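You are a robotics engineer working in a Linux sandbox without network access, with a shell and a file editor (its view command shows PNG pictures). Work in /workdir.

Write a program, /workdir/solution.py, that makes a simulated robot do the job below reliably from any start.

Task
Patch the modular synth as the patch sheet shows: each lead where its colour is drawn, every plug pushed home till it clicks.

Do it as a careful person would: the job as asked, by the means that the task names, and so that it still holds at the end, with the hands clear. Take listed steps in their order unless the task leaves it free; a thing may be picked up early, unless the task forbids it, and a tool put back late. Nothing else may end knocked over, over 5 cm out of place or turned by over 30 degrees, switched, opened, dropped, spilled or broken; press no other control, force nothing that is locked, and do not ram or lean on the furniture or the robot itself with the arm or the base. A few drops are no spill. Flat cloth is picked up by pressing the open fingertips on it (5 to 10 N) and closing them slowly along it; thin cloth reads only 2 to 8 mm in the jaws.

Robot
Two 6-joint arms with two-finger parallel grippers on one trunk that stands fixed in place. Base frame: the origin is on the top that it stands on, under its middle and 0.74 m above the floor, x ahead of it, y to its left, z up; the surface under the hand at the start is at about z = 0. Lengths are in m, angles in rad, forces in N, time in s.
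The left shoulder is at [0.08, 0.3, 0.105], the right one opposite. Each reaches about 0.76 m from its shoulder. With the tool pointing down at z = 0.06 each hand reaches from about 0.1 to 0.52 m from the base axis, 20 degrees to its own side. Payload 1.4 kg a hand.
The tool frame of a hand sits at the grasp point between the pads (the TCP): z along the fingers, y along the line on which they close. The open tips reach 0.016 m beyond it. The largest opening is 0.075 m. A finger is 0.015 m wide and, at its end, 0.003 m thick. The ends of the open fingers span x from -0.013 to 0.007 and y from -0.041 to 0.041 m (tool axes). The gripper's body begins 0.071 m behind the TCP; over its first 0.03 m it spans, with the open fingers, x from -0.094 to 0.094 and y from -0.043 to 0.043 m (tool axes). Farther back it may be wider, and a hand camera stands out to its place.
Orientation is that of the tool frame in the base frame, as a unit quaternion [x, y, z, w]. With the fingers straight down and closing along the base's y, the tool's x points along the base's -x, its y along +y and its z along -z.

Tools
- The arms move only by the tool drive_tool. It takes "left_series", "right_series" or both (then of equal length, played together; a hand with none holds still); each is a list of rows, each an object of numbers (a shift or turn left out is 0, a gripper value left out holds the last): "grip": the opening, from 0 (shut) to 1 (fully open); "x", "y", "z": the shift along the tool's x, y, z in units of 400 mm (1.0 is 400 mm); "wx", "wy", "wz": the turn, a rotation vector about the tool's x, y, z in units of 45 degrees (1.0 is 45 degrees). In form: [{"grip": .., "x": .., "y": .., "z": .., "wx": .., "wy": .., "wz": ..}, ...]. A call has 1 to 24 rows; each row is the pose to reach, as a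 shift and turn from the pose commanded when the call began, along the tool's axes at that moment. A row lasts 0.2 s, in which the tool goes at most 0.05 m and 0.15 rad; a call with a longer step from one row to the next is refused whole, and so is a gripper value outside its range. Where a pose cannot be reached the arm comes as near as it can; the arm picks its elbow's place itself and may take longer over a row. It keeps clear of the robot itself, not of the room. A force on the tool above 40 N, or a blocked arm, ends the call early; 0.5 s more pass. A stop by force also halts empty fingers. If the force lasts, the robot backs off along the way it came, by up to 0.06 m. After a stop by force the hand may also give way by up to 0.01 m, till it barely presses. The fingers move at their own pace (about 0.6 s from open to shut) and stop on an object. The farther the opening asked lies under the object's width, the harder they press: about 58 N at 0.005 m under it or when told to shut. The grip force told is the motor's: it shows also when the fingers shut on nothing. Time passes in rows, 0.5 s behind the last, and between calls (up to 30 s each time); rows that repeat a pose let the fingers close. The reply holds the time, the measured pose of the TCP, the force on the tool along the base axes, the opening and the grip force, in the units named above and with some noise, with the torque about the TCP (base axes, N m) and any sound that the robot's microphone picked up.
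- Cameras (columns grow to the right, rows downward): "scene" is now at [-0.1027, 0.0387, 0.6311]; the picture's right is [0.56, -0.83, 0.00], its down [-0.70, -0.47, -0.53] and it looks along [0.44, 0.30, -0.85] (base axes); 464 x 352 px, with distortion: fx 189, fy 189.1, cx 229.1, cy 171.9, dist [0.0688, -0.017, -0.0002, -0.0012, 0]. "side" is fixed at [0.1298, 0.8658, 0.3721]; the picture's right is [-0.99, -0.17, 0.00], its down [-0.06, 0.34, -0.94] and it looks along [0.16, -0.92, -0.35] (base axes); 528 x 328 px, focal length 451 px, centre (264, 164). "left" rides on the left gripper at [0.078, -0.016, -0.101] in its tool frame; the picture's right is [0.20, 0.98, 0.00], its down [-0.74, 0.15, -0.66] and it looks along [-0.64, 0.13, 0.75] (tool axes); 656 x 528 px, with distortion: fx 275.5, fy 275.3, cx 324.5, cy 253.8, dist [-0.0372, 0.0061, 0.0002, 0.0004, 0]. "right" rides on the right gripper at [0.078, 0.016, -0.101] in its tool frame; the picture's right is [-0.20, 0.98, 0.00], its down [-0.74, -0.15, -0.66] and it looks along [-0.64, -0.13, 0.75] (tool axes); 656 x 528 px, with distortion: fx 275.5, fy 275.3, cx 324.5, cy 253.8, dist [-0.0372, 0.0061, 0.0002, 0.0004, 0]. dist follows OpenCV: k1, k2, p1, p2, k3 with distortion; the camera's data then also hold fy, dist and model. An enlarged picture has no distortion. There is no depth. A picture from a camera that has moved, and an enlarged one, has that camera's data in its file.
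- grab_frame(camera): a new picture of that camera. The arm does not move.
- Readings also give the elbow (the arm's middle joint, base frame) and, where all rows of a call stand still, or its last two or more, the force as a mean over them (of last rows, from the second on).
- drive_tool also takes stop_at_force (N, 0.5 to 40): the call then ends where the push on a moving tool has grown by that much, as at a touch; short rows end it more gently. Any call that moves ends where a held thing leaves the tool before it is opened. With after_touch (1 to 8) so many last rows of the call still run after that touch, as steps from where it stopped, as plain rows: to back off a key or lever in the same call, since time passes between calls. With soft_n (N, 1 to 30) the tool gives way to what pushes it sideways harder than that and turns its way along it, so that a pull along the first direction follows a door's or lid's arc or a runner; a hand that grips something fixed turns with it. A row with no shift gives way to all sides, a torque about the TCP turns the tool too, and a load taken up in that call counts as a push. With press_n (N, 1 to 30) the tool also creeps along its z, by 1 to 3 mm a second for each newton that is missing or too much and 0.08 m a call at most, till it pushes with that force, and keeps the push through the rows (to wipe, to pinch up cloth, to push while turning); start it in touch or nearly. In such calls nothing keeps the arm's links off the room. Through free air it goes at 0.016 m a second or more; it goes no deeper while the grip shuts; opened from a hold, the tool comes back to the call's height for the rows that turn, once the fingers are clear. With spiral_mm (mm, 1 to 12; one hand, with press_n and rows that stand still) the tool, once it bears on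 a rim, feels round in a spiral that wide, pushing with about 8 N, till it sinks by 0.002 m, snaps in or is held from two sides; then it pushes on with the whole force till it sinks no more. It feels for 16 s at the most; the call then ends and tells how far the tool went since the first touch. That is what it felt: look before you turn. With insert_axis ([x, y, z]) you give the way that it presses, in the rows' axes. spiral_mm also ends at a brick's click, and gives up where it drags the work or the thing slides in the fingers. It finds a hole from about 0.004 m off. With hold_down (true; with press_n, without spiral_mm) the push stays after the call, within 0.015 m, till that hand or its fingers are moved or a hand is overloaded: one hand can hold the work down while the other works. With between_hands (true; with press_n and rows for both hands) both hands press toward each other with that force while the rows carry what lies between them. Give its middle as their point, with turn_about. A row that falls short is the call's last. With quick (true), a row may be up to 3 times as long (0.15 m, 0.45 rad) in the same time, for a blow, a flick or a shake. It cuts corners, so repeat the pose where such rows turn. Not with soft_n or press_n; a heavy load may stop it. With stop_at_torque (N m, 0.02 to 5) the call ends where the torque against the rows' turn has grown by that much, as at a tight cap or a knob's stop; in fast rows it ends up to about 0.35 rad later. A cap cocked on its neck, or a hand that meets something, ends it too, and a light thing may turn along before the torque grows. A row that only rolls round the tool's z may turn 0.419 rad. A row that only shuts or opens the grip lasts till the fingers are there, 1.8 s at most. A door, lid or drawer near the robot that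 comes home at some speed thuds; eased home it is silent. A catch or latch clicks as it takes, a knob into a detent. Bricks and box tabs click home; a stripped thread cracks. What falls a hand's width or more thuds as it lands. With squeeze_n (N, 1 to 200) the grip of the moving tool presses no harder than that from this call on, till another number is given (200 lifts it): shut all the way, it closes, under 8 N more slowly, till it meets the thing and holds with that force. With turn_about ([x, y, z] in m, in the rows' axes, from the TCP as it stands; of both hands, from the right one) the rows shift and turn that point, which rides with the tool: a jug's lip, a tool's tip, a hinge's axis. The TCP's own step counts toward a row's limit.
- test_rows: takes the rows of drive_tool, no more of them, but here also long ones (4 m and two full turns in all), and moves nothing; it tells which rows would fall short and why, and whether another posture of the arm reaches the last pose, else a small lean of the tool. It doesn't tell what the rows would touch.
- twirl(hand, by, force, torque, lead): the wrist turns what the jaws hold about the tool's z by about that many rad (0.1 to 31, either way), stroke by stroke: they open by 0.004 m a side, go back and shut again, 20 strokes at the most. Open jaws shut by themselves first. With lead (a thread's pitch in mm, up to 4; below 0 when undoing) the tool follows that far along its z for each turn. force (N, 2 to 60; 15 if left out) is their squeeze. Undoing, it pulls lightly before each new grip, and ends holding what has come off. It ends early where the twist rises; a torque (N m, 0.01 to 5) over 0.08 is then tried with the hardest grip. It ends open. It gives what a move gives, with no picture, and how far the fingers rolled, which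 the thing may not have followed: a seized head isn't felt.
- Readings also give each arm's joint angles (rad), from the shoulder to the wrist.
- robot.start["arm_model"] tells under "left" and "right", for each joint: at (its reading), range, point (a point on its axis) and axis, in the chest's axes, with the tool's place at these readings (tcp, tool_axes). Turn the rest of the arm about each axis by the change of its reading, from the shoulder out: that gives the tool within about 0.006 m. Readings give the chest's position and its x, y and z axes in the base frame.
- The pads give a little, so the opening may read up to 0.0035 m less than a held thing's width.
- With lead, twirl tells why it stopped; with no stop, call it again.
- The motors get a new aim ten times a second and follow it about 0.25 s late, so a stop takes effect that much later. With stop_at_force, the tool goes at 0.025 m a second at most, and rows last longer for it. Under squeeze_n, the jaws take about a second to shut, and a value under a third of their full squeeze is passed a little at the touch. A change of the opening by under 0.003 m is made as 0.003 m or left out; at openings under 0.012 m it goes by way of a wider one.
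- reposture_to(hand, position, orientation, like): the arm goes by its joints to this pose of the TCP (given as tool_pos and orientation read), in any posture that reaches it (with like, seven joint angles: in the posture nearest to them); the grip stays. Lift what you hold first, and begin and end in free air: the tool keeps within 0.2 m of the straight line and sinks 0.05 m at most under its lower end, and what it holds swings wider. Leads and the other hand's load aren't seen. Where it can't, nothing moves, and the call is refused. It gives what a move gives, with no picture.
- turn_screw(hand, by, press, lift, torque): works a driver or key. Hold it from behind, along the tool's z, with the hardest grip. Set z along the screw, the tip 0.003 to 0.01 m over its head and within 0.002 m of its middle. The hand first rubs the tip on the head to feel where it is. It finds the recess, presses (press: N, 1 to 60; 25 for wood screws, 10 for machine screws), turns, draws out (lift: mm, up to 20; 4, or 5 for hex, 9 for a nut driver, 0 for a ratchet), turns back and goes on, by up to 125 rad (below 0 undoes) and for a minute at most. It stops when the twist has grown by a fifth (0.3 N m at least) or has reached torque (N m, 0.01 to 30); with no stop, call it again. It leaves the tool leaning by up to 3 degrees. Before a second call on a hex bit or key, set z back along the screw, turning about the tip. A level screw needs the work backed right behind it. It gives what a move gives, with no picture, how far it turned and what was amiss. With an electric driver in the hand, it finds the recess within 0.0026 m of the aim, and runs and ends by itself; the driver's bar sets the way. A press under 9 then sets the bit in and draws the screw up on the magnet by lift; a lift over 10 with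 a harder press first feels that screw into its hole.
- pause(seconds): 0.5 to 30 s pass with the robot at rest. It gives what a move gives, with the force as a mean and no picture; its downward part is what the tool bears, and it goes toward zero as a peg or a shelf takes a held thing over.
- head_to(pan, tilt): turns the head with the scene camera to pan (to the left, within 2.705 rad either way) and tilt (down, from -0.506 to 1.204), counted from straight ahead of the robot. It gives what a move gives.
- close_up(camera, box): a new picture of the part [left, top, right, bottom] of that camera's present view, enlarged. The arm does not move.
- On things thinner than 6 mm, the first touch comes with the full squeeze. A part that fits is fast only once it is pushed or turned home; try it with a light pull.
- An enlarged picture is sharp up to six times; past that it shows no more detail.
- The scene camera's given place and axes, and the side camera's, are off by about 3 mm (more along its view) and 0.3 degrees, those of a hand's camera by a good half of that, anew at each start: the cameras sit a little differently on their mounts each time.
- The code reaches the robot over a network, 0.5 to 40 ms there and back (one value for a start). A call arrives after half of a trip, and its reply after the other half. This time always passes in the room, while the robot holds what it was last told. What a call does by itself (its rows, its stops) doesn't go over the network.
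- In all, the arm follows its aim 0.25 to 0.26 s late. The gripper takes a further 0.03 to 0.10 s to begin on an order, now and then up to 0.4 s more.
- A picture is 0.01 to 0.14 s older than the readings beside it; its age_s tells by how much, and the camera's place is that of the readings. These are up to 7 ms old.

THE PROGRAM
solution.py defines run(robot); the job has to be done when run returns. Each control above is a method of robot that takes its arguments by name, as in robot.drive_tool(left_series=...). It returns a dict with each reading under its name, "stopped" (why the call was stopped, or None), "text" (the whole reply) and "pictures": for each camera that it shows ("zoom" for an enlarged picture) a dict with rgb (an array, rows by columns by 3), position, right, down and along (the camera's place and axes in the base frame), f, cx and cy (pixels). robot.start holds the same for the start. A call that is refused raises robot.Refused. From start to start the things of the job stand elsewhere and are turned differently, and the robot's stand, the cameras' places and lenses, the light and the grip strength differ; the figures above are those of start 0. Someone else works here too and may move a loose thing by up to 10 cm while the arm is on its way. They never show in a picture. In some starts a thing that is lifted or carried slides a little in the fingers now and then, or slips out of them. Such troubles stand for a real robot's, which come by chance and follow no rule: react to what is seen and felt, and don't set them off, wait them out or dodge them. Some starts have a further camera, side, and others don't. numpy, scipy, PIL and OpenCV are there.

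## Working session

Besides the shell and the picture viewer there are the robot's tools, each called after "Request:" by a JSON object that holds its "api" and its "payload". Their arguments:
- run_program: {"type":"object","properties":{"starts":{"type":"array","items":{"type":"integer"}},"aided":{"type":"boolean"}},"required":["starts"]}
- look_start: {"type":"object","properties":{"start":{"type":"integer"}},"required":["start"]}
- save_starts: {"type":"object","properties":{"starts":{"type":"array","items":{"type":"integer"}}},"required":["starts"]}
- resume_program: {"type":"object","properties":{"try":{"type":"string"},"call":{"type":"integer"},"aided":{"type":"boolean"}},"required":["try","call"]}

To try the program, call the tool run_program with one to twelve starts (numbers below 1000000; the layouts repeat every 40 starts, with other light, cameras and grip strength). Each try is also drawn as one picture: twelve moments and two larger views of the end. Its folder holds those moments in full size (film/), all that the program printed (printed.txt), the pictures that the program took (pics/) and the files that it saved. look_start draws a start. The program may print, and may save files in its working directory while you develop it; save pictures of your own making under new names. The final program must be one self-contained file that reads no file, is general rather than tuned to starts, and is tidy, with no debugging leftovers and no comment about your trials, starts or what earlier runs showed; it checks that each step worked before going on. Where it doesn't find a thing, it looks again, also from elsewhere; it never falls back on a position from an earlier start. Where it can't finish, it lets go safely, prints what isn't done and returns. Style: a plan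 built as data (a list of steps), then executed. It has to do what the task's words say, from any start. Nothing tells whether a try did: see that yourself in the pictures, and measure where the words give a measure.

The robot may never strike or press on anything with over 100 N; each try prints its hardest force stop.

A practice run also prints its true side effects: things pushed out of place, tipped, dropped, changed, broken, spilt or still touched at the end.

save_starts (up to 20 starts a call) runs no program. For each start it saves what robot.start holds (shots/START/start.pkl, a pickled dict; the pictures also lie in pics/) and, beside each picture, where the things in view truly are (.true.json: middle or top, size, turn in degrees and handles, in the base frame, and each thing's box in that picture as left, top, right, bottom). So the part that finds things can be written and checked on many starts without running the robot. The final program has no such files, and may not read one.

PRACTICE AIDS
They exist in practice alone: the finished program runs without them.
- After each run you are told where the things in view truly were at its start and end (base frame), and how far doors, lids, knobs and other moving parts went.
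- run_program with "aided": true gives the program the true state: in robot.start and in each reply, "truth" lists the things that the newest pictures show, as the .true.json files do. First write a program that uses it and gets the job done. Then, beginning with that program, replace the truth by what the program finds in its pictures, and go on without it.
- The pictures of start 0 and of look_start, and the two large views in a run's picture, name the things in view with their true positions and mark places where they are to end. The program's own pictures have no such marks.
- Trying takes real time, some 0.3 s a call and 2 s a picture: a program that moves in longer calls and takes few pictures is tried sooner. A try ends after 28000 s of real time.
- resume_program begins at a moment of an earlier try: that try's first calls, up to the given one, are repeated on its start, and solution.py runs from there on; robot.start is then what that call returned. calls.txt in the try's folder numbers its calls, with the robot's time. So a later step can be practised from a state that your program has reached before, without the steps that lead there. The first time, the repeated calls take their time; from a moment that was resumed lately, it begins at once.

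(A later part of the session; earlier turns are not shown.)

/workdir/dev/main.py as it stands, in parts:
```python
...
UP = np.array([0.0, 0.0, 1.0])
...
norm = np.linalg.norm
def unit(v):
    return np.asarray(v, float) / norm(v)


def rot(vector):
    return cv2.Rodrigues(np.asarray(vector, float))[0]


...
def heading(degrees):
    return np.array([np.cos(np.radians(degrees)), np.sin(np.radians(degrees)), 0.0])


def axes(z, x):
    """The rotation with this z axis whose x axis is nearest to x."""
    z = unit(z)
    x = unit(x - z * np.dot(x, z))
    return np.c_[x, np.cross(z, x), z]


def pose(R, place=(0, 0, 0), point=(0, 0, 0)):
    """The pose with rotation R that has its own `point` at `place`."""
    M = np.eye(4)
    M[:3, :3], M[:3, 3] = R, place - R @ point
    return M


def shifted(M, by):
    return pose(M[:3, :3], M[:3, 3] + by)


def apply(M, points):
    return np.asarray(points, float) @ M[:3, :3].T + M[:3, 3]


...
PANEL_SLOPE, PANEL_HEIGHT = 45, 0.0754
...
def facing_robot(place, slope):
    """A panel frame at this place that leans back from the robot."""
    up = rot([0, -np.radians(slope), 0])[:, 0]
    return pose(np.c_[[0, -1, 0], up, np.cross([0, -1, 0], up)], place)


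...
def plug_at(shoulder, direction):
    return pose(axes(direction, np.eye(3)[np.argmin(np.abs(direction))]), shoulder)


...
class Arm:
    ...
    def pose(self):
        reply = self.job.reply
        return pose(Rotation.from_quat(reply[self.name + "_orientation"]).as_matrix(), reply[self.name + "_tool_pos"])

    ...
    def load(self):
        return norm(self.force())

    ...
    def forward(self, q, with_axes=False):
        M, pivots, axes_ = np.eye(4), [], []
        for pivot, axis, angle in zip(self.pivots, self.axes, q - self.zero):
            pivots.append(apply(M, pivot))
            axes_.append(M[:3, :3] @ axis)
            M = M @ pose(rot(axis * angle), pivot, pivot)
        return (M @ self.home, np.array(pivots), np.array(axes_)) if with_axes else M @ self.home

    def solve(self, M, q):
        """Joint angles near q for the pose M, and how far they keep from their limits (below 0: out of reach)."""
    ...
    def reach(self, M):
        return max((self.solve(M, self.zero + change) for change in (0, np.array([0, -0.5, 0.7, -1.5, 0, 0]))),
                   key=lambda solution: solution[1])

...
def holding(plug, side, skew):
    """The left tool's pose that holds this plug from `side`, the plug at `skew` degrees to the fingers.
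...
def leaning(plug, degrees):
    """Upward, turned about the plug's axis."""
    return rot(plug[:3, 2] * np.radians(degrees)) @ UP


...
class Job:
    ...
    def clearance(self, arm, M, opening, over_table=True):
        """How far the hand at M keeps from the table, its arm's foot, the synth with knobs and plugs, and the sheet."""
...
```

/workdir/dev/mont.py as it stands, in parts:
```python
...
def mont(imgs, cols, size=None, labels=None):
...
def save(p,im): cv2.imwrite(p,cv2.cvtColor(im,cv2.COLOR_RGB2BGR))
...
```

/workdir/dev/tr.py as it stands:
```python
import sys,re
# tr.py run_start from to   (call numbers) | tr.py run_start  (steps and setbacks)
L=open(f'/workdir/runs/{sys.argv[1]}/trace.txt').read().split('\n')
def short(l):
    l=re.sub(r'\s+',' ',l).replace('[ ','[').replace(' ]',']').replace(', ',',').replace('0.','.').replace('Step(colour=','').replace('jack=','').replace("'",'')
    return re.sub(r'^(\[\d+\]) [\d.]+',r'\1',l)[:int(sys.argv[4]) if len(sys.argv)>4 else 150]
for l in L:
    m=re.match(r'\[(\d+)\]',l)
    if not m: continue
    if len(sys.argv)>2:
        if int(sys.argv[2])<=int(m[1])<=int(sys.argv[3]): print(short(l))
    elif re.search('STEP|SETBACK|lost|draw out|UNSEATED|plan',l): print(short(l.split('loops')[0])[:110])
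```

View /workdir/dev/v/a.png

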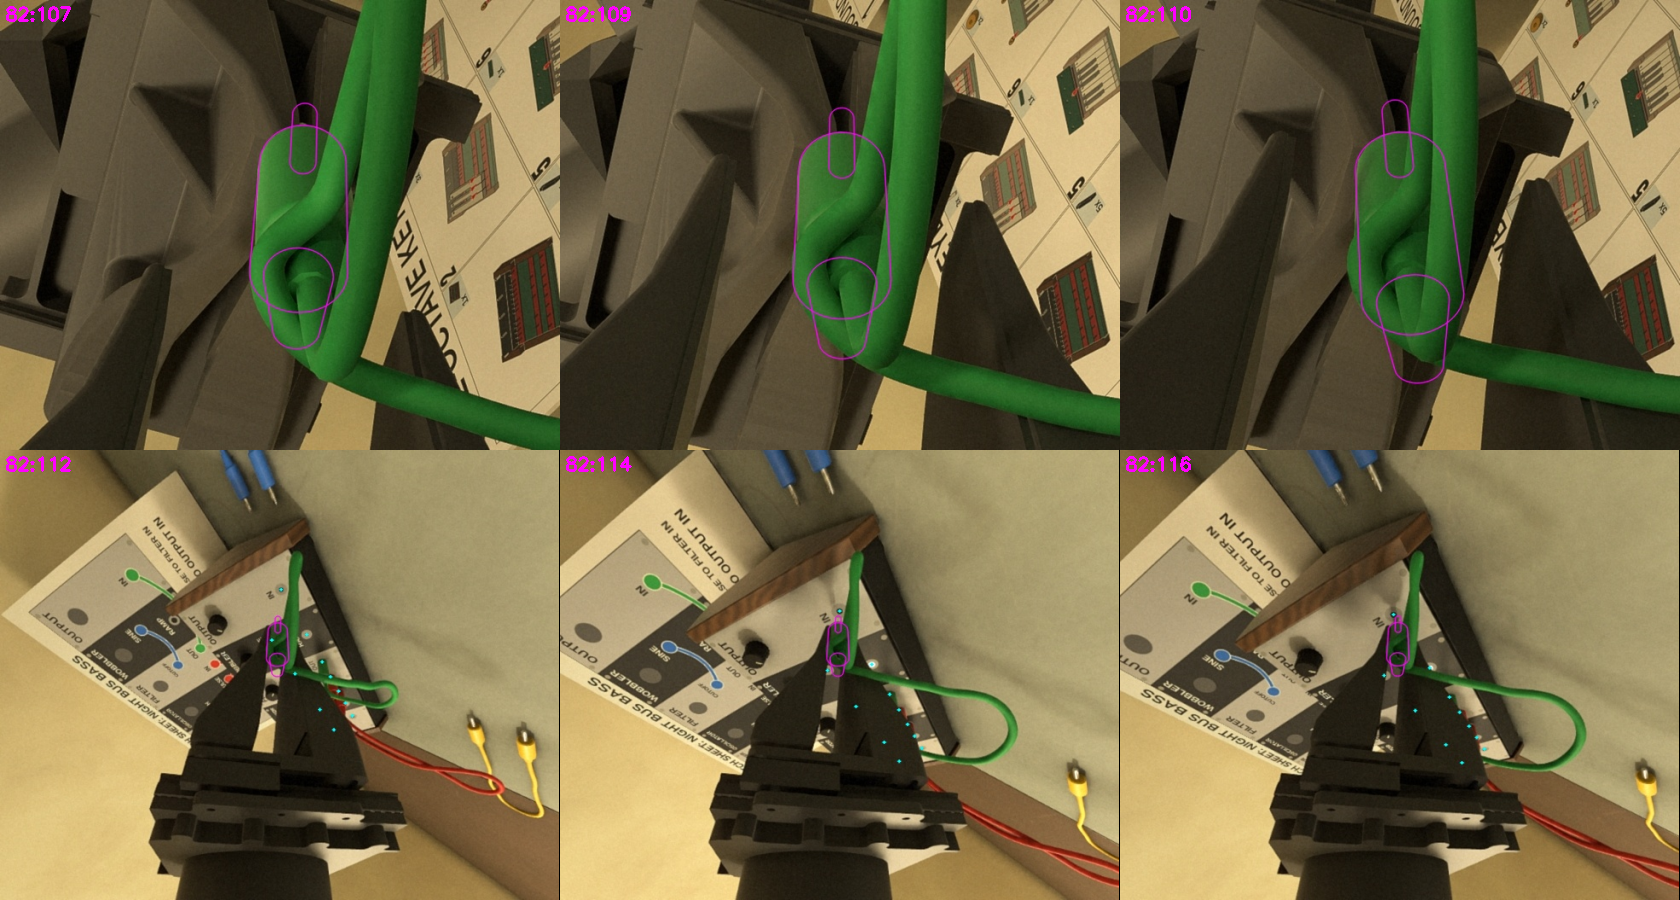

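```bash
cd /workdir/dev; python3 tr.py 062_start82 768 955 170 | grep -v "panel \.\|route" | awk 'NR<=150'
```

```text
[768] left [.296 .448 .198] err [-4.2,-2.3,-1.6] F [1.6,-.1,.4] w .0259
[768] STEP blue,filter cutoff,loops=(red,green))
[769] synth .57 [.435 .198 .074]
[769] <151> panel at [.436 .198 .075] -.2
[774] <152> plugs blue [.91,.91] [(([.408,.017]),(84.0),([.514,9. ,-12. ,.])),(([.445,.013]),(84.0),([.57,9. ,-24. ,.]))]
[775] grip left .022 .022
[777] left [.436 -.045 .168] err [-2.0,-3.2,-1.5] F [-1.0,.8,-.1] w .022
[780] left [.436 -.036 .063] err [-2.4,7.0,-13.9] F [1.6,-2.7,.3] w .022
[781] <153> watch left .77 .94 [8.6 14.3 .5] [3. -. 3.] in tool [63.2 -12. 57.6]
[783] left [.444 .025 .021] err [-3.8,13.7,-13.4] F [2.7,-3.8,-.6] w .022
[784] <154> watch left .69 .61 [3.3 -6.6 -3.] [1. -. 1.] in tool [-4.8 5.3 21.1]
[785] left [.453 .002 .05] err [1.6,-2.5,18.6] F [-2.0,2.5,-.6] w .022
[786] <155> watch left .79 .94 [-2.9 5.3 .5] [. . -.] in tool [22.9 -2.5 41.9]
[787] left [.448 .012 .034] err [-.3,2.6,2.5] F [.8,.1,.3] w .022
[788] <156> watch left .78 .79 [2.4 1.7 -.] [-1. . -.] in tool [13.6 -5.8 31.8]
[789] left [.448 .008 .019] err [-2.6,-2.8,7.0] F [-2.5,1.3,8.1] w .022
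[790] grip left 0 .0101
[792] left [.449 -.034 .079] err [.6,-1.5,1.5] F [-3.5,3.8,-1.8] w .0101
[795] left [.452 -.032 .169] err [3.8,.8,-.4] F [-.3,-.2,.2] w .0101
[795] draw out [.21 .1 .006]
[808] left [.245 .153 .374] err [-8.2,5.1,4.9] F [.2,.7,1.1] w .0101
[809] <157> snap
[820] left [.284 .09 .18] err [-6.5,1.5,-18.5] F [.3,-.4,-1.3] w .0101
[821] grip right .018 .0178
[822] right [.251 .003 .18] err [-4.1,1.6,-1.9] F [.1,-.2,1.8] w .0178
[823] <158> watch right .71 .87 [-1.3 2.2 -4.6] [-. . -.] in tool [-.2 -3.9 72.3]
[824] right [.269 .03 .177] err [.4,-.5,-.7] F [.1,-1.5,.2] w .0178
[825] <159> watch right .77 .84 [.171 -.923 1.412] [-. . -.] in tool [-1.4 1.8 4.]
[826] right [.279 .046 .179] err [1.1,-.8,.1] F [-.9,-1.5,.3] w .0178
[827] <160> watch right .77 .86 [-.843 .106 .869] [-. . -.] in tool [1. 2.1 2.4]
[828] grip right 0 .0021
[829] grip left .03 .0301
[831] left [.252 .107 .229] err [-1.8,.5,-5.1] F [1.9,-.4,-1.3] w .0301
[834] right [.3 .046 .206] err [-3.2,2.6,-1.4] F [-2.7,-.9,-.3] w .0018
[836] left [.32 .116 .215] err [-1.7,-1.1,-8.8] F [.1,-.2,3.1] w .0301
[837] <161> watch left .66 .55 [19.7 -3.7 4.5] [7. 2. -2.] in tool [25.7 -2.3 58.7]
[838] left [.318 .092 .215] err [.4,-.9,.3] F [-1.6,.1,-1.6] w .0301
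[839] <162> watch left .68 .65 [-2.9 -3.6 -3.] [8. 2. -5.] in tool [19.9 1. 4.5]
[840] left [.307 .077 .208] err [.4,.0,2.0] F [-1.9,.4,-1.3] w .0301
[841] <163> watch left .77 1.0 [-7.1 3.8 -1.6] [1. 5. -14.] in tool [8.7 -.1 23.8]
[842] grip left 0 .0101
[843] <164> snap
[844] grip right .018 .0178
[845] right [.318 .014 .201] err [3.4,.1,-5.2] F [2.0,.9,-.7] w .0178
[849] right [.305 -.238 .207] err [4.9,2.0,7.4] F [.2,1.7,-2.1] w .0178
[849] roll -50
[854] left [.359 .189 .127] err [-5.9,.8,-11.5] F [2.9,-1.5,.1] w .0101
[855] <165> in hand .51 [8.7 -. 23.8] [.325 . .946] tip [9.3 -15.4 7.6]
[857] left [.411 .197 .111] err [8.3,-1.8,9.4] F [-1.8,.6,.4] w .0101
[858] <166> in hand .81 [8.4 .1 23.6] [.325 . .946] tip [-1.2 13.4 23.8]
[859] left [.412 .197 .089] err [-1.3,.6,-1.7] F [1.0,-.2,1.4] w .0101
[860] <167> in hand .84 [8.5 .4 23.6] [.325 . .946] tip [-.6 -2.8 7.9]
[861] left [.416 .196 .085] err [-8.0,-.1,5.0] F [-19.9,1.4,11.0] w .0101
[862] <168> in hand .81 [8.4 .2 23.7] [.325 . .946] tip [-.9 -3.4 1.9]
[863] left [.409 .198 .095] err [.9,2.2,1.1] F [1.0,.6,.0] w .0101
[864] left [.413 .195 .09] err [.1,.1,-.9] F [-.3,.0,1.6] w .0101
[865] <169> in hand .88 [7.8 .2 25.] [.325 . .946] tip [-2. -.7 6.4]
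[866] left [.416 .194 .085] err [-6.8,.1,3.4] F [-13.6,.8,8.9] w .0101
[867] <170> in hand .93 [7.3 .2 24.7] [.325 . .946] tip [.7 -1.7 .7]
[868] left [.408 .194 .094] err [-.5,.4,.2] F [.1,.9,.3] w .0101
[869] left [.411 .192 .092] err [-.9,-.4,.0] F [.0,.4,1.5] w .0101
[870] <171> in hand .95 [7.5 .6 25.4] [.325 . .946] tip [2.3 -1. 8.9]
[871] left [.417 .194 .086] err [-7.1,-1.6,3.7] F [-14.3,1.8,6.9] w .0101
[872] <172> in hand .91 [7.5 .5 25.4] [.325 . .946] tip [.9 -1.5 .5]
[873] left [.408 .195 .095] err [-.3,1.9,-.2] F [1.4,.7,-.6] w .0101
[874] left [.411 .197 .09] err [-.6,2.2,-2.0] F [-1.2,-.6,1.1] w .0101
[875] <173> in hand .86 [7.2 .4 25.7] [.325 . .946] tip [-2.3 -2. 7.1]
[876] left [.411 .195 .091] err [-.8,.5,-.7] F [-1.8,1.3,.6] w .0101
[877] <174> in hand .88 [7.4 .6 25.8] [.325 . .946] tip [-2. -1.5 7.3]
[878] left [.422 .195 .085] err [-2.2,1.2,1.3] F [-7.0,.9,1.7] w .0101
[879] <175> in hand .95 [7.1 .5 25.6] [.325 . .946] tip [-1.7 1.5 -4.4]
[880] left [.423 .195 .083] err [-4.6,-.7,4.6] F [-15.3,.2,7.3] w .0101
[881] <176> in hand .93 [7.1 .5 25.6] [.325 . .946] tip [-1.4 1.3 -6.5]
[882] push 22 stopped in row 5 [1.6,.8,.0] 
[883] <177> in hand .95 [7.3 .6 25.8] [.325 . .946] tip [-1.3 1.3 -6.7]
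[884] push 26 stopped in row 5 [1.5,.9,.7] 
[885] <178> in hand .95 [7.1 .7 25.8] [.325 . .946] tip [-1.3 1.2 -6.8]
[886] push 32 stopped in row 6 [.7,-.8,.3] 
[887] <179> in hand .95 [7. .6 25.7] [.325 . .946] tip [-1.5 1.3 -6.9]
[888] push 38 stopped in row 6 [.7,.3,.0] 
[889] <180> in hand .95 [7.1 .6 25.8] [.325 . .946] tip [-1.5 1.4 -7.1]
[891] <181> in hand .91 [7. .6 25.7] [.325 . .946] tip [-1. -2.7 .1]
[892] left [.413 .194 .095] err [5.3,.5,.7] F [.1,.6,-.2] w .0101 stops so far: 2,the hardest at 43 N
[893] left [.412 .196 .088] err [.0,2.8,-3.7] F [1.7,-1.8,.1] w .0101 stops so far: 2,the hardest at 43 N
[894] <182> in hand .88 [7.2 .3 25.9] [.325 . .946] tip [-1.6 -3.2 5.5]
[895] left [.412 .194 .09] err [-.2,-1.0,-1.5] F [2.7,-1.9,.5] w .0101 stops so far: 2,the hardest at 43 N
[896] <183> in hand .95 [6.9 .5 25.7] [.325 . .946] tip [-.4 -1.1 6.7]
[897] left [.42 .19 .088] err [-4.1,-4.2,4.9] F [-14.2,2.2,8.1] w .0101 stops so far: 2,the hardest at 43 N
[898] <184> in hand .95 [7. .6 25.7] [.325 . .946] tip [4.5 2.6 -.1]
[899] left [.416 .186 .102] err [5.2,-3.2,5.2] F [-.2,.4,.1] w .0101 stops so far: 2,the hardest at 43 N
[900] left [.414 .19 .093] err [2.2,-3.4,.9] F [-.4,.6,1.3] w .0101 stops so far: 2,the hardest at 43 N
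[901] <185> in hand 1.0 [7.1 .3 25.7] [.325 . .946] tip [4.8 2.8 7.5]
[902] left [.414 .192 .092] err [2.3,-1.7,.9] F [1.6,-1.3,-.1] w .0101 stops so far: 2,the hardest at 43 N
[903] <186> in hand 1.0 [7.1 .5 25.7] [.325 . .946] tip [2.5 2.1 7.]
[904] left [.413 .193 .094] err [1.6,-1.1,1.8] F [1.7,-1.5,.0] w .0101 stops so far: 2,the hardest at 43 N
[905] <187> in hand 1.0 [7.3 .8 25.8] [.325 . .946] tip [1.1 2.6 8.2]
[906] left [.42 .194 .088] err [-2.5,-2.9,6.1] F [-14.3,-.4,1.6] w .0105 stops so far: 2,the hardest at 43 N
[907] <188> in hand 1.0 [7.2 .5 25.8] [.325 . .946] tip [.2 4.4 -.1]
[908] left [.414 .195 .099] err [2.0,1.2,1.2] F [.5,1.9,-.4] w .0105 stops so far: 2,the hardest at 43 N
[909] left [.414 .194 .095] err [3.0,.3,3.5] F [.4,-.4,.8] w .0105 stops so far: 2,the hardest at 43 N
[910] <189> in hand 1.0 [7.2 .4 25.7] [.325 . .946] tip [-1.3 5.1 8.5]
[911] left [.412 .195 .09] err [.3,1.6,-1.7] F [.6,.6,1.1] w .0105 stops so far: 2,the hardest at 43 N
[912] <190> in hand .95 [7.2 .7 25.7] [.325 . .946] tip [-1.6 -.9 6.4]
[913] left [.417 .193 .086] err [-3.9,-3.2,4.9] F [-12.9,.3,8.7] w .0105 stops so far: 2,the hardest at 43 N
[914] <191> in hand 1.0 [7.1 .3 25.6] [.325 . .946] tip [1.359 .082 .098]
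[915] left [.409 .191 .096] err [.1,-1.4,1.6] F [.8,.2,-.6] w .0105 stops so far: 2,the hardest at 43 N
[916] left [.411 .193 .09] err [-.0,-.2,-1.2] F [-1.1,1.1,.3] w .0105 stops so far: 2,the hardest at 43 N
[917] <192> in hand .98 [7. .5 25.7] [.325 . .946] tip [1.4 -2.1 7.6]
[918] left [.418 .193 .086] err [-3.6,-5.0,5.6] F [-12.8,-1.0,1.7] w .0105 stops so far: 2,the hardest at 43 N
[919] <193> in hand 1.0 [7.1 .4 25.7] [.325 . .946] tip [1.076 1.197 .054]
[920] left [.411 .192 .096] err [1.0,-.9,1.1] F [-.2,.5,.1] w .0105 stops so far: 2,the hardest at 43 N
[921] left [.413 .194 .092] err [.8,-.6,.1] F [-1.1,1.1,.1] w .0105 stops so far: 2,the hardest at 43 N
[922] <194> in hand 1.0 [7.1 .5 25.8] [.325 . .946] tip [.9 .7 7.5]
[923] left [.421 .194 .088] err [-.7,-4.5,7.9] F [-13.8,-.4,11.2] w .0105 stops so far: 2,the hardest at 43 N
[924] <195> in hand 1.0 [7. .4 25.7] [.325 . .946] tip [-. 4.8 .1]
[925] left [.413 .194 .1] err [.6,.4,2.7] F [.4,1.1,.4] w .0105 stops so far: 2,the hardest at 43 N
[926] left [.414 .194 .096] err [1.6,-.2,4.4] F [-.8,.3,-.4] w .0105 stops so far: 2,the hardest at 43 N
[927] <196> in hand 1.0 [7. .7 25.8] [.325 . .946] tip [-1.8 5. 9.8]
[928] left [.412 .193 .094] err [.7,.7,1.5] F [.0,1.2,1.2] w .0105 stops so far: 2,the hardest at 43 N
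[929] <197> in hand 1.0 [7. .5 25.8] [.325 . .946] tip [-.4 2. 8.7]
[930] left [.418 .193 .086] err [-1.5,-3.8,6.9] F [-12.3,-.8,12.2] w .0105 stops so far: 2,the hardest at 43 N
[931] <198> in hand 1.0 [7.2 .6 25.9] [.325 . .946] tip [1.158 .157 -.138]
[932] left [.409 .191 .095] err [.3,-1.5,.2] F [.7,.6,.0] w .0105 stops so far: 2,the hardest at 43 N
[933] left [.41 .193 .09] err [-.9,-.1,-1.9] F [-1.3,.9,-.6] w .0105 stops so far: 2,the hardest at 43 N
[934] <199> in hand .93 [6.9 .8 25.6] [.325 . .946] tip [1.3 -3.2 7.7]
[935] left [.414 .193 .095] err [1.7,-1.7,2.6] F [-.5,-.1,.3] w .0105 stops so far: 2,the hardest at 43 N
[936] <200> in hand 1.0 [7. .4 25.7] [.325 . .946] tip [2.1 3.5 8.8]
[937] left [.413 .192 .093] err [.7,-2.6,1.0] F [1.3,-1.7,.9] w .0105 stops so far: 2,the hardest at 43 N
[938] <201> in hand 1.0 [7.1 .7 25.7] [.325 . .946] tip [2.8 2.3 8.6]
[939] left [.411 .193 .092] err [-.2,-1.5,.0] F [1.7,-1.0,-.2] w .0105 stops so far: 2,the hardest at 43 N
[940] <202> in hand 1.0 [6.9 .7 25.6] [.325 . .946] tip [1.8 -.4 8.4]
[941] left [.417 .196 .085] err [-3.0,-3.8,6.3] F [-15.1,-1.1,12.8] w .0105 stops so far: 2,the hardest at 43 N
[942] <203> in hand .95 [7.3 .6 25.9] [.325 . .946] tip [-1.6 -1. -.]
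[943] left [.408 .195 .094] err [-.7,.2,-.3] F [.0,-.2,.9] w .0105 stops so far: 2,the hardest at 43 N
[944] left [.411 .199 .091] err [-.7,4.1,-1.3] F [-2.5,.9,.5] w .0105 stops so far: 2,the hardest at 43 N
[945] <204> in hand .88 [7.2 .3 25.8] [.325 . .946] tip [-5.1 -2. 7.4]
[946] left [.414 .196 .093] err [1.8,1.0,.7] F [-2.0,1.6,-.9] w .0105 stops so far: 2,the hardest at 43 N
[947] <205> in hand .95 [7. .6 25.7] [.325 . .946] tip [-3.6 2.3 6.6]
[948] left [.41 .191 .09] err [-1.7,-.9,-2.1] F [-.1,.8,-.2] w .0105 stops so far: 2,the hardest at 43 N
[949] <206> in hand 1.0 [7. .6 25.7] [.325 . .946] tip [1.5 -2.5 7.6]
[950] left [.415 .194 .084] err [-3.7,-2.8,4.3] F [-11.8,-1.6,11.0] w .0105 stops so far: 2,the hardest at 43 N
[951] <207> in hand .95 [7.3 .6 25.9] [.325 . .946] tip [.7 -3.2 -.1]
[952] left [.406 .193 .093] err [-.8,.2,.0] F [.3,-.9,.0] w .0105 stops so far: 2,the hardest at 43 N
[952] SETBACK blue filter cutoff the plug didnt click
[953] <208> snap
[954] left [.383 .186 .111] err [.2,.2,1.4] F [.3,.4,.2] w .0105 stops so far: 2,the hardest at 43 N
[954] lay down [.21 .055 .006] [. -. -1.] [-.249 .209 -.946]
```

```bash
cd /workdir/dev; python3 - <<'E'
from mont import *
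import cv2
def im(i): return cv2.imread(f'/workdir/runs/062_start82/dbg/{i:03d}.jpg')[:,:,::-1]
ims=[im(160),im(161),im(162),im(163)]
for i in (170,190):
    a=im(i); h,w=a.shape[:2]; print(a.shape)
    ims.append(cv2.resize(a[int(h*.28):int(h*.58),int(w*.35):int(w*.65)],None,fx=3,fy=3,interpolation=cv2.INTER_CUBIC))
save('/workdir/dev/v/a.png',mont(ims,3,(560,450),['160','161','162','163','170','190']))
E
```

```text
(528, 656, 3)
(528, 656, 3)
```

View /workdir/dev/v/a.png

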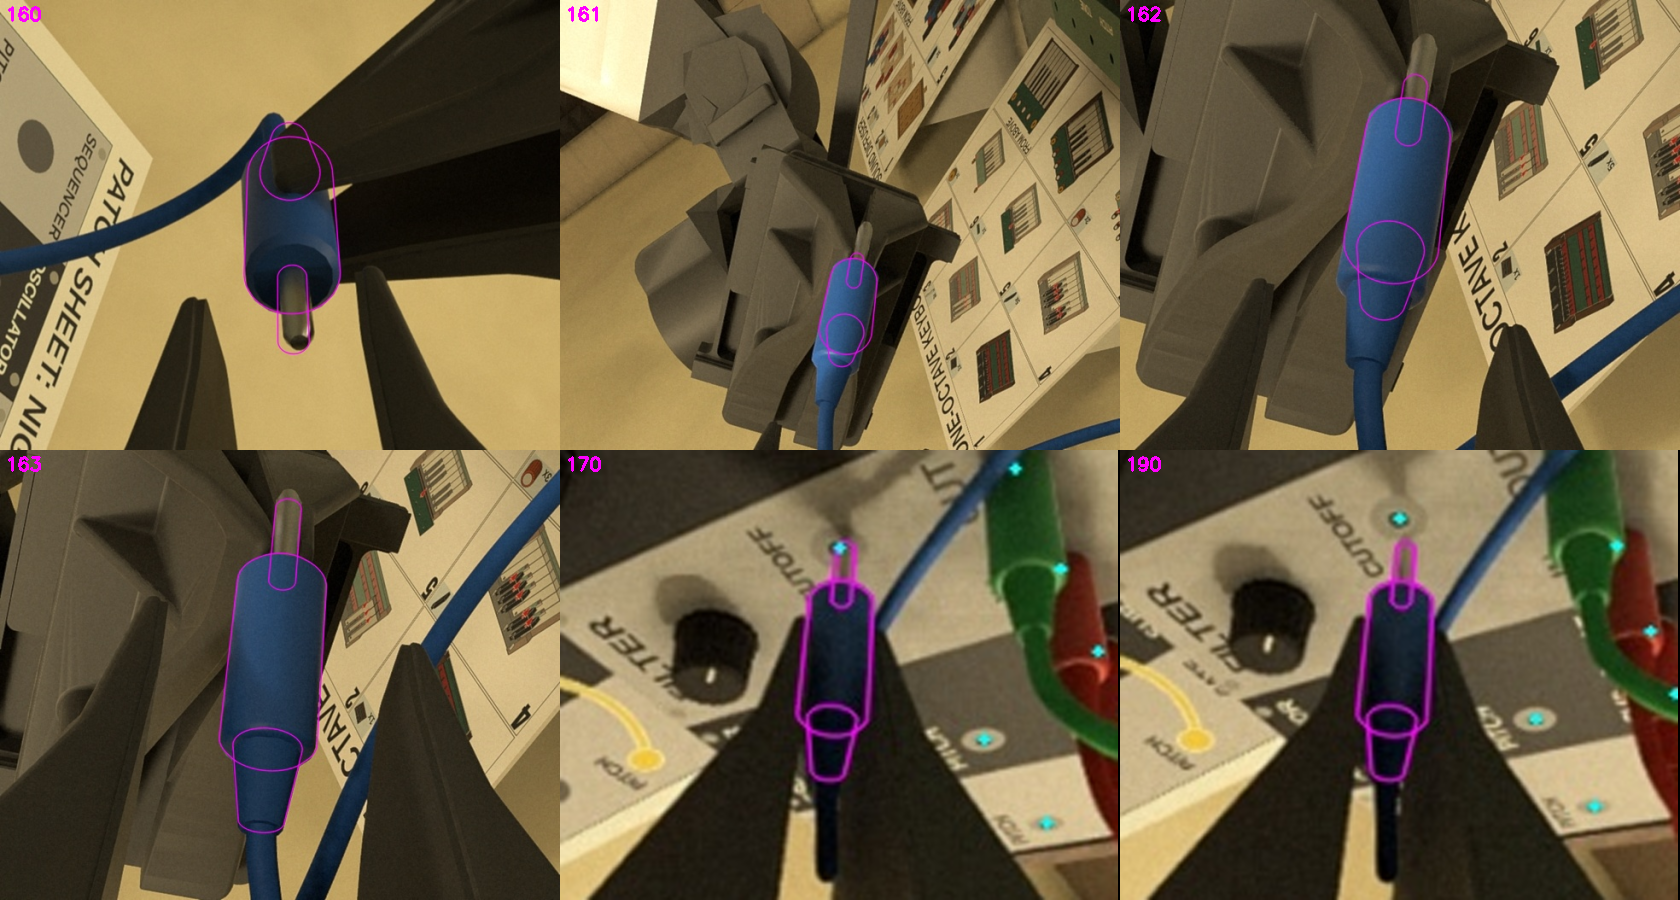

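```bash
cd /workdir/dev; python3 tr.py 062_start82 1645 1800 170 | sed 's/stops so far.*//' | grep -v "route" | awk 'NR<=110'
```

```text
[1645] panel .37 .28 [.446 .209 .064] [-.676 -.046 .736]
[1645] <320> in hand .37 [.6 . 27.9] [.015 . 1.] tip [2.1 -.9 -14.]
[1646] grip left .017 .0171
[1648] left [.365 .092 .102] err [-1.2,.3,2.2] F [.3,.0,-1.9] w .0171 
[1649] left [.366 .092 .14] err [.8,.2,-1.3] F [1.1,-.8,-2.3] w .0171 
[1649] STEP blue,wobbler sine,loops=(red,green))
[1663] left [.296 .446 .201] err [-4.4,-3.6,1.4] F [1.5,.5,1.8] w .0171 
[1664] synth .55 [.435 .198 .074]
[1664] <321> panel at [.436 .198 .075] -.3
[1668] <322> plugs blue [.89] [(([.318,.173]),(-102.0),([.57,-65. ,24. ,.]))]
[1669] grip left .022 .022
[1671] left [.282 .191 .171] err [1.5,-4.6,1.1] F [1.0,-.4,.7] w .022 
[1674] left [.281 .197 .074] err [.7,1.5,-2.4] F [-1.0,-.9,.6] w .022 
[1675] <323> watch left .25 .37 [3. 11.8 -17.1] [1. -. 2.] in tool [36.6 3.8 87.8]
[1676] <324> watch left .45 .55 [2.3 11.4 -17.8] [1. -. 2.] in tool [36.3 3. 88.4]
[1678] left [.318 .208 .015] err [-1.4,1.3,-1.8] F [-.2,-.5,1.1] w .022 
[1679] <325> watch left .73 1.0 [4.1 -5.6 3.6] [-. . -1.] in tool [-13.6 1.1 35.]
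[1680] left [.323 .202 .019] err [-1.3,.6,-1.7] F [-2.6,.5,-1.6] w .022 
[1681] <326> watch left .72 .91 [-.226 .517 .809] [-. . -1.] in tool [-8. -5.3 32.9]
[1682] touched left stopped in row 5 (left hand): the force on the tool changed by as much as was asked; the c
[1682] left [.326 .202 .012] err [-1.8,1.1,1.8] F [.5,.9,2.3] w .022 
[1683] touched left stopped in row 4 (left hand): the force on the tool changed by as much as was asked; the c
[1683] left [.326 .202 .012] err [-2.1,1.0,19.6] F [-2.8,.9,3.9] w .022 
[1684] grip left 0 .0091
[1686] left [.289 .202 .077] err [3.3,-.6,4.8] F [-.6,.6,-2.7] w .0091 
[1688] left [.292 .195 .14] err [2.9,-6.5,-1.8] F [5.1,-.9,-9.9] w .0091 
[1689] <327> snap
[1690] SETBACK blue wobbler sine something holds the left hand back
[1691] <328> snap
[1692] left [.283 .214 .118] err [2.9,-3.5,.7] F [2.4,-1.9,-4.4] w .0091 
[1692] lay down [.21 .16 .006] [-.1 -.565 -.819] [-.214 -.963 .165]
[1693] left [.274 .193 .13] err [11.1,-4.3,-3.5] F [4.5,-.2,-7.2] w .0091 
[1694] <329> snap
[1696] grip left .026 .0259
[1697] left [.283 .214 .145] err [3.5,-14.4,-7.2] F [7.4,-4.4,-11.0] w .0259 
[1698] <330> snap
[1700] left [.305 .231 .123] err [9.4,-12.1,.3] F [3.9,-3.2,-6.4] w .0259 
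[1701] <331> snap
[1703] left [.312 .233 .131] err [14.5,-22.1,6.0] F [6.9,-5.1,-9.5] w .0259 
[1704] <332> snap
[1706] left [.311 .234 .129] err [16.0,-2.1,4.2] F [6.8,-6.0,-9.3] w .0259 
[1707] <333> snap
[1708] STEP blue,wobbler sine,loops=(red,green))
[1709] left [.31 .233 .129] err [16.8,-2.6,3.8] F [8.3,-5.4,-9.2] w .0259 
[1710] <334> snap
[1712] left [.309 .232 .13] err [17.5,-2.2,3.8] F [8.2,-5.0,-9.3] w .0259 
[1713] <335> snap
[1715] left [.309 .231 .131] err [17.7,-21.0,6.0] F [8.2,-6.0,-9.2] w .0259 
[1716] <336> snap
[1717] SETBACK blue wobbler sine the left hand doesnt come free
[1718] <337> snap
[1719] grip left .026 .0259
[1720] left [.277 .214 .146] err [6.8,-13.2,-7.3] F [6.6,-3.8,-1.3] w .0259 
[1721] <338> snap
[1723] left [.306 .23 .13] err [17.1,-18.6,4.0] F [6.5,-4.2,-6.9] w .0259 
[1724] <339> snap
[1726] left [.307 .232 .13] err [18.3,-18.2,3.5] F [6.0,-4.2,-8.3] w .0259 
[1727] <340> snap
[1729] left [.307 .23 .131] err [18.0,-18.0,3.0] F [7.2,-4.6,-9.0] w .0259 
[1730] <341> snap
[1731] STEP blue,wobbler sine,loops=(red,green))
[1732] left [.3 .224 .13] err [13.5,-14.8,3.5] F [4.7,-4.2,-6.8] w .0259 
[1733] <342> snap
[1735] left [.302 .227 .131] err [15.1,-11.9,4.2] F [5.2,-4.7,-6.8] w .0259 
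[1736] <343> snap
[1738] left [.3 .223 .131] err [13.7,-15.1,4.3] F [5.5,-2.9,-6.5] w .0259 
[1739] <344> snap
[1740] SETBACK blue wobbler sine the left hand doesnt come free
[1741] <345> snap
[1742] grip left .026 .0259
[1743] left [.276 .212 .15] err [6.0,-12.2,-6.7] F [5.4,-2.8,-9.9] w .0259 
[1744] <346> snap
[1746] left [.298 .228 .128] err [11.7,-1.9,1.7] F [4.1,-2.8,-5.4] w .0259 
[1747] <347> snap
[1749] left [.299 .228 .132] err [14.1,-14.0,4.8] F [5.5,-3.0,-7.2] w .0259 
[1750] <348> snap
[1752] left [.299 .227 .132] err [14.7,-14.0,4.8] F [4.4,-4.4,-7.7] w .0259 
[1753] <349> snap
[1754] STEP blue,wobbler sine,loops=(red,green))
[1755] left [.308 .232 .135] err [18.7,-19.8,4.7] F [7.6,-5.7,-8.5] w .0259 
[1756] <350> snap
[1758] left [.299 .225 .134] err [14.3,-14.8,4.8] F [4.1,-3.2,-7.1] w .0259 
[1759] <351> snap
[1761] left [.3 .226 .134] err [14.4,-12.9,3.5] F [4.8,-2.8,-7.2] w .0259 
[1762] <352> snap
[1763] SETBACK blue wobbler sine the left hand doesnt come free
[1764] <353> snap
[1765] grip left .026 .0259
[1766] left [.276 .212 .152] err [7.3,-13.5,-7.3] F [5.8,-3.9,-11.1] w .0259 
[1767] <354> snap
[1769] left [.298 .228 .135] err [13.4,-11.9,4.1] F [5.1,-4.1,-6.3] w .0259 
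[1770] <355> snap
[1772] left [.307 .23 .139] err [18.0,-19.9,4.9] F [6.9,-6.0,-8.2] w .0259 
[1773] <356> snap
[1775] left [.308 .229 .141] err [17.8,-2.3,6.0] F [7.2,-5.0,-9.3] w .0259 
[1776] <357> snap
[1778] left [.3 .224 .14] err [14.0,-14.4,5.4] F [5.8,-3.9,-7.0] w .0259 
[1779] <358> snap
[1781] left [.3 .225 .14] err [14.1,-13.1,4.9] F [6.5,-3.4,-8.6] w .0259 
[1782] <359> snap
[1784] left [.3 .222 .139] err [13.4,-13.2,3.7] F [5.1,-4.1,-6.8] w .0259 
[1785] <360> snap
```

```bash
cd /workdir/dev; python3 mix.py 062:82:321,062:82:323,062:82:325,062:82:327,062:82:330,062:82:333 3 600 480; cat /workdir/src/z_debug.py
```

```text
import os, traceback, pickle
np.set_printoptions(precision=3, suppress=True, linewidth=200)
_log = open("trace.txt", "a", buffering=1)
_n = [0, 0]


def _fmt(a):
    if isinstance(a, np.ndarray):
        return str(a.round(1) if abs(a).max() > 1.5 else a.round(3))
    return str(a).replace("np.float64", "").replace("array", "")


def _note(self, *args, picture=None, plug=None, panel=None, table=None, views=None):
    tag = ""
    if views:
        pickle.dump([None] + [({k: v for k, v in p.__dict__.items() if k != "tints"}, M) for p, M in views], open(f"views{_n[1]}.pkl", "wb"))
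    if picture is not None or table is not None:
        _n[0] += 1
        tag = f"<{_n[0]:03d}>"
        os.makedirs("dbg", exist_ok=True)
        if picture is not None:
            im = picture.rgb.astype(np.uint8).copy()
            if plug is not None:
                for part in (BODY, TAPER, rings((0, 1.75), (13, 1.75), (14, 0.6))):
                    cv2.polylines(im, [(cv2.convexHull(picture.project(apply(plug, part)).astype(np.float32)) * 16).astype(np.int32)], True, (255, 0, 255), 1, cv2.LINE_AA, 4)
            if panel is not None:
                for uv in picture.project(apply(panel, on_panel(list(JACKS.values())))):
                    cv2.circle(im, tuple((uv * 16).astype(int).tolist()), 24, (0, 255, 255), -1, cv2.LINE_AA, 4)
        else:
            tm = self.table
            im = sum(tm.layers[c][..., None] * np.array(col) for c, col in zip(COLOURS, ((255, 0, 0), (0, 255, 0), (60, 100, 255), (255, 255, 0))))
            im = np.clip(im + (1 - tm.open[..., None]) * 50, 0, 255).astype(np.uint8)
            for P in table:
                a, b = tm.shadow(apply(P, [PLUG_TAIL, PLUG_TIP])).astype(int)
                cv2.arrowedLine(im, tuple(a.tolist()), tuple(b.tolist()), (255, 255, 255), 1)
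            im = im[::-1, ::-1].copy()
        cv2.imwrite(f"dbg/{_n[0]:03d}.jpg", im[:, :, ::-1])
    print(f"[{_n[1]}] {self.reply['time_s']}", tag, *[_fmt(a) for a in args], file=_log)


def _trace(self, arm, q):
    r = self.reply
    extra = [l for l in r["text"].split("\n") if not l.startswith(("left_", "right_", "chest", "head", "time_s", "left joints allow", "right joints allow"))]
    _note(self, "  ", arm.name, arm.pose()[:3, 3], "err", ((arm.pose()[:3, 3] - arm.forward(q)[:3, 3]) * 1000).round(1).tolist(), "F", r[arm.name + "_ft_force"], "w", arm.opening(), *extra)


class _Counted:
    def __init__(self, robot):
        self._robot = robot

    def __getattr__(self, name):
        f = getattr(self._robot, name)
        if name in ("start", "Refused"):
            return f

        def g(**k):
            _n[1] += 1
            return f(**k)
        return g


def _snap(self):
    _note(self, "snap", picture=self.scene_view([0.3, 0.13, 0.12], 0.28))


Job.note, Job.trace, Job.snap = _note, _trace, _snap
_run = run


def run(robot):
    try:
        _run(_Counted(robot))
    except Exception:
        print(traceback.format_exc()[-600:])
```

View /workdir/dev/v/a.png

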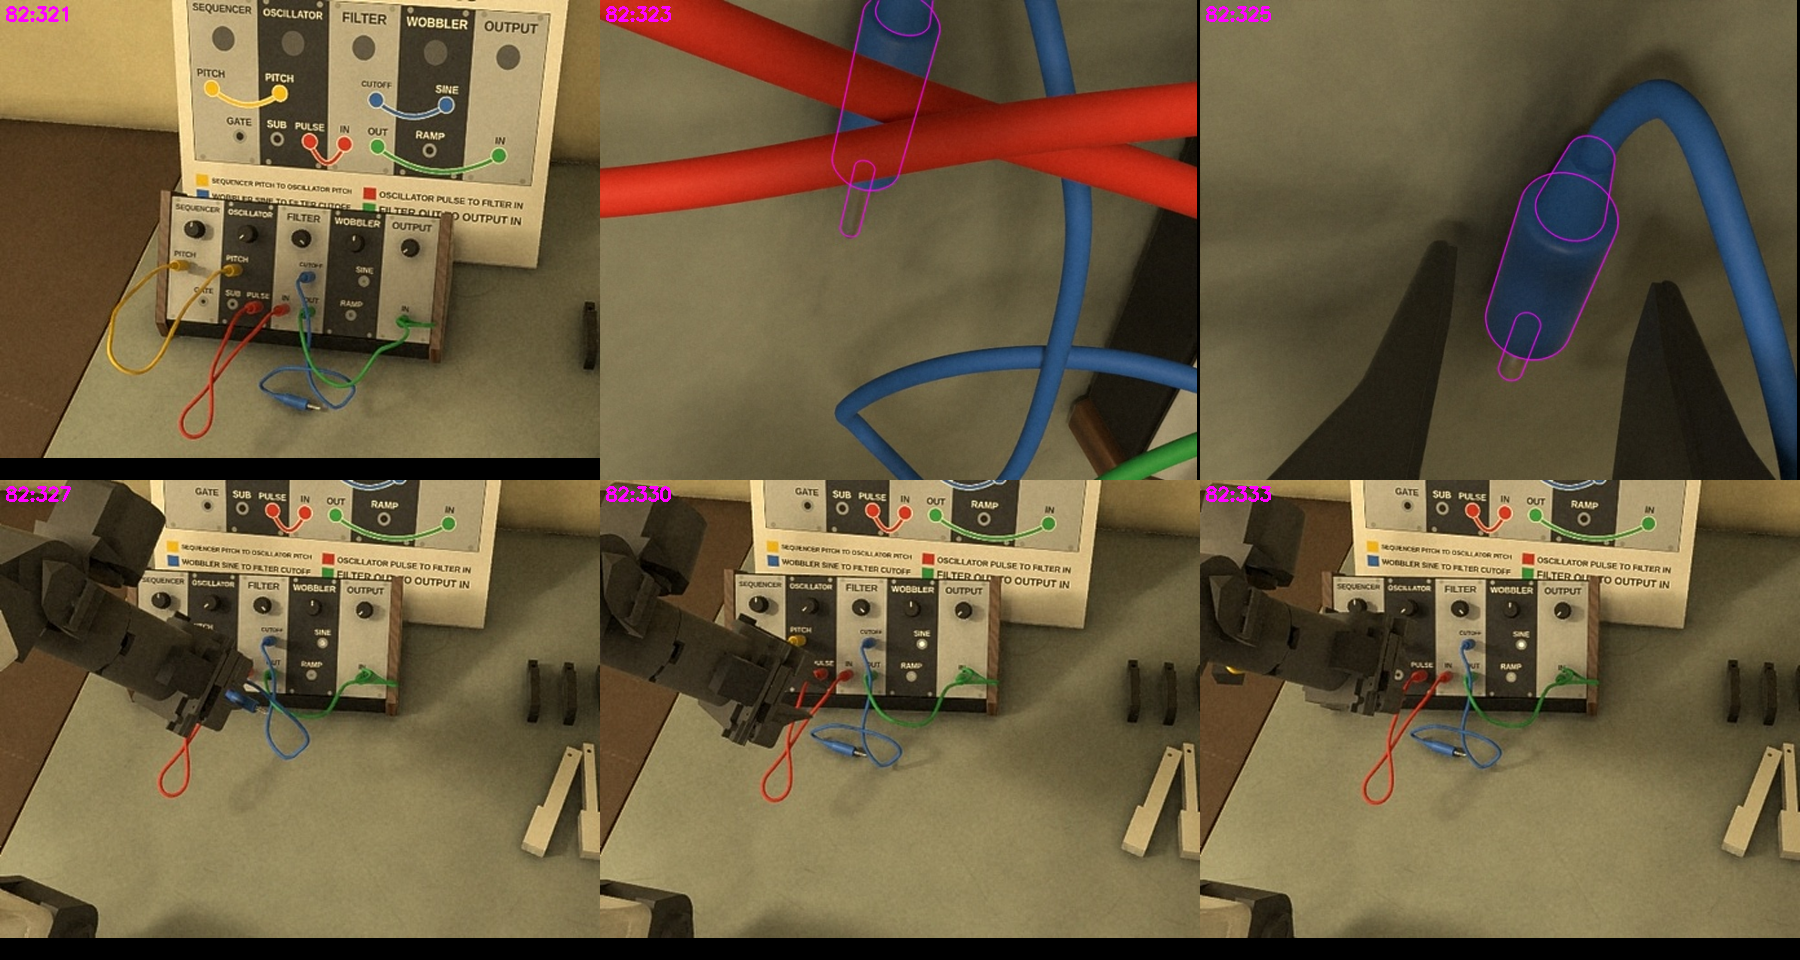

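```bash
cd /workdir/dev; cat mkp.py pf.py resume_base.py ed.py build.py; ls /workdir/runs/062_start82 | head; ls /workdir/shots | tr '\n' ' '; sed -n '1686,1694p' /workdir/runs/062_start82/calls.txt | cut -c1-400
```

```text
import sys,subprocess
subprocess.run(['python3','build.py','dev'])
open('/workdir/solution.py','a').write(open('resume_base.py').read()+f"\nCASE = {sys.argv[2]}\n"+open(sys.argv[1]).read())


def _run(robot):
    job = resumed(robot, *CASE)
    step = Step("blue", "wobbler sine", ())
    for _ in range(4):
        job.note("STEP", step)
        try:
            job.survey()
            job.pick_up(step)
            job.snap()
            print("picked")
            return
        except Setback as setback:
            print(setback)
            job.note("SETBACK", setback)
            job.setbacks += 1
            job.let_go(step)

PATCH = {"yellow": ["sequencer pitch", "oscillator pitch"], "red": ["oscillator pulse", "filter in"], "blue": ["filter cutoff", "wobbler sine"], "green": ["filter out", "output in"]}
def resumed(robot, start, jacks):
    now = robot._robot.start
    class P:
        def __getattr__(self, name):
            return pickle.load(open(f"/workdir/shots/{start}/start.pkl", "rb")) if name == "start" else getattr(robot, name)
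    job = Job(P())
    job.call("pause", seconds=0.5)
    for arm in (job.left, job.right):
        arm.aim = arm.joints()
    job.scene = Picture(robot.grab_frame(camera="scene")["pictures"]["scene"])
    job.patch = PATCH
    job.plugged = {j: c for c in PATCH for j in PATCH[c] if j in jacks}
    return job
def sub(f,a,b):
    f='/workdir/src/'+f; s=open(f).read(); assert s.count(a)==1,(f,s.count(a),a); open(f,'w').write(s.replace(a,b))
def cut(f,a,b,new):
    f='/workdir/src/'+f; s=open(f).read(); i=s.index(a); j=s.index(b,i); open(f,'w').write(s[:i]+new+s[j:])
import glob,sys,re
src=''.join(open(f).read() for f in sorted(glob.glob('/workdir/src/[a-y]_*.py')))
open('/workdir/dev/main.py','w').write(src)
if len(sys.argv)>1:
    if sys.argv[1]=='final': src=''.join(l for l in src.splitlines(True) if not l.rstrip().endswith('#D'))
    else: src+=open('/workdir/src/z_debug.py').read()
    open('/workdir/solution.py','w').write(src.rstrip('\n')+'\n')
calls.txt
dbg
film
film.png
pics
printed.txt
solution.py
trace.txt
views1138.pkl
views1200.pkl
0 1 10 11 12 13 14 15 16 17 18 19 2 20 21 22 228 23 24 25 26 27 28 29 3 30 31 32 33 34 35 36 37 38 39 4 5 6 7 75 78 8 9 1686 1790.4 s drive_tool
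1687 1791.6 s drive_tool
1688 1792.7 s drive_tool
1689 1792.7 s close_up
1690 1794.0 s drive_tool
1691 1794.0 s close_up
1692 1795.2 s drive_tool
1693 1796.7 s drive_tool
1694 1796.7 s close_up
```

Request:
{"api": "save_starts", "payload": {"starts": [82]}}

```text
shots/82: start.pkl, pics/000_scene.true.json, pics/000_right.true.json, pics/000_left.true.json, pics/000_side.true.json
```

```bash
cd /workdir/dev; cat > h1.py <<'E'
import pickle,numpy as np
from main import *
class R:
    start=pickle.load(open('/workdir/shots/0/start.pkl','rb')); Refused=Exception
job=Job(R()); left=job.left
job.panel=pose(rot(UP*np.radians(-0.3))@facing_robot([.436,.198,.075],PANEL_SLOPE)[:3,:3],[.436,.198,.075])
job.plugged={j:'x' for j in ["sequencer pitch", "oscillator pitch","oscillator pulse", "filter in","filter cutoff","filter out", "output in"]}
plug=plug_at([.318,.19,.006],heading(-102))
M=holding(plug,leaning(plug,24),-65); print(M.round(2)); print('cam',apply(M,left.mount).round(3))
M=shifted(M,np.array([.283,.214,.118])-M[:3,3]); q,m=left.reach(M); print(q.round(2),m,apply(M,left.mount).round(3))
level = axes(M[:3,2] * [1, 1, 0] + 0.01 * heading(0), -UP)
print('old shed margin',left.reach(pose(level,[.283,.214,.17]))[1])
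cam=apply(M,left.mount)+0.04*unit(np.array([5,-1,-10.]))
for t in range(-105,91,15):
  for down in (0,0.4):
    L=pose(axes(heading(t)-down*UP,-UP),cam,left.mount); q2,m=left.reach(L)
    path=np.linspace(q,q2,10); c=np.array([apply(left.forward(x),left.mount) for x in path])
    print(t,down,round(m,2),round(norm(q2-q),2),round(job.clearance(left,L,.026),3),'dev',norm(c-np.linspace(c[0],c[-1],10),axis=1).max().round(3), 'rise', round(left.solve(shifted(L,UP*(0.34-L[2,3])),q2)[1],2),L[:3,3].round(2))
E
python3 build.py; python3 h1.py
```

```text
[[ 0.36  0.89  0.27  0.32]
 [ 0.85 -0.19 -0.49  0.21]
 [-0.39  0.41 -0.83  0.02]
 [ 0.    0.    0.    1.  ]]
cam [0.304 0.33  0.063]
[ 0.25 -0.54  2.32  0.93  1.15 -1.53] 0.532626438274429 [0.269 0.332 0.165]
old shed margin 0.09497595949427712
-105 0 -0.62 2.92 0.089 dev 0.079 rise -0.62 [0.28 0.23 0.21]
-105 0.4 -0.4 1.75 0.089 dev 0.009 rise -1.15 [0.27 0.21 0.16]
-90 0 -0.41 2.8 0.089 dev 0.066 rise -0.41 [0.3  0.23 0.21]
-90 0.4 -0.08 1.39 0.077 dev 0.007 rise -0.84 [0.3  0.21 0.16]
-75 0 -0.18 2.67 0.089 dev 0.054 rise -0.18 [0.33 0.24 0.21]
-75 0.4 0.35 1.02 0.066 dev 0.008 rise -0.26 [0.33 0.21 0.16]
-60 0 0.06 2.54 0.085 dev 0.042 rise 0.06 [0.35 0.25 0.21]
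-60 0.4 0.45 1.15 0.059 dev 0.011 rise 0.29 [0.36 0.23 0.16]
-45 0 0.33 2.42 0.086 dev 0.032 rise 0.33 [0.37 0.27 0.21]
-45 0.4 0.63 1.4 0.046 dev 0.013 rise 0.61 [0.38 0.25 0.16]
-30 0 0.37 2.31 0.089 dev 0.027 rise 0.61 [0.38 0.29 0.21]
-30 0.4 0.65 1.57 0.045 dev 0.017 rise 0.78 [0.4  0.28 0.16]
-15 0 0.34 2.22 0.089 dev 0.028 rise 0.87 [0.39 0.32 0.21]
-15 0.4 0.61 1.7 0.049 dev 0.023 rise 0.86 [0.41 0.31 0.16]
0 0 0.31 2.18 0.089 dev 0.033 rise 0.85 [0.39 0.34 0.21]
0 0.4 0.59 1.82 0.049 dev 0.032 rise 0.9 [0.41 0.34 0.16]
15 0 0.3 2.2 0.085 dev 0.04 rise 0.83 [0.38 0.37 0.21]
15 0.4 0.57 1.95 0.061 dev 0.041 rise 0.9 [0.4  0.38 0.16]
30 0 0.31 2.3 0.087 dev 0.045 rise 0.83 [0.37 0.39 0.21]
30 0.4 0.57 2.09 0.072 dev 0.052 rise 0.87 [0.38 0.4  0.16]
45 0 0.32 2.46 0.089 dev 0.048 rise 0.71 [0.35 0.41 0.21]
45 0.4 0.59 2.27 0.081 dev 0.064 rise 0.79 [0.36 0.43 0.16]
60 0 0.34 2.66 0.089 dev 0.05 rise 0.38 [0.32 0.42 0.21]
60 0.4 0.63 2.49 0.091 dev 0.078 rise 0.64 [0.33 0.44 0.16]
75 0 0.07 2.87 0.089 dev 0.054 rise 0.07 [0.3  0.43 0.21]
75 0.4 0.47 2.81 0.091 dev 0.098 rise 0.33 [0.3  0.45 0.16]
90 0 -0.21 3.08 0.089 dev 0.057 rise -0.21 [0.27 0.43 0.21]
90 0.4 0.35 3.38 0.091 dev 0.129 rise -0.27 [0.27 0.45 0.16]
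```

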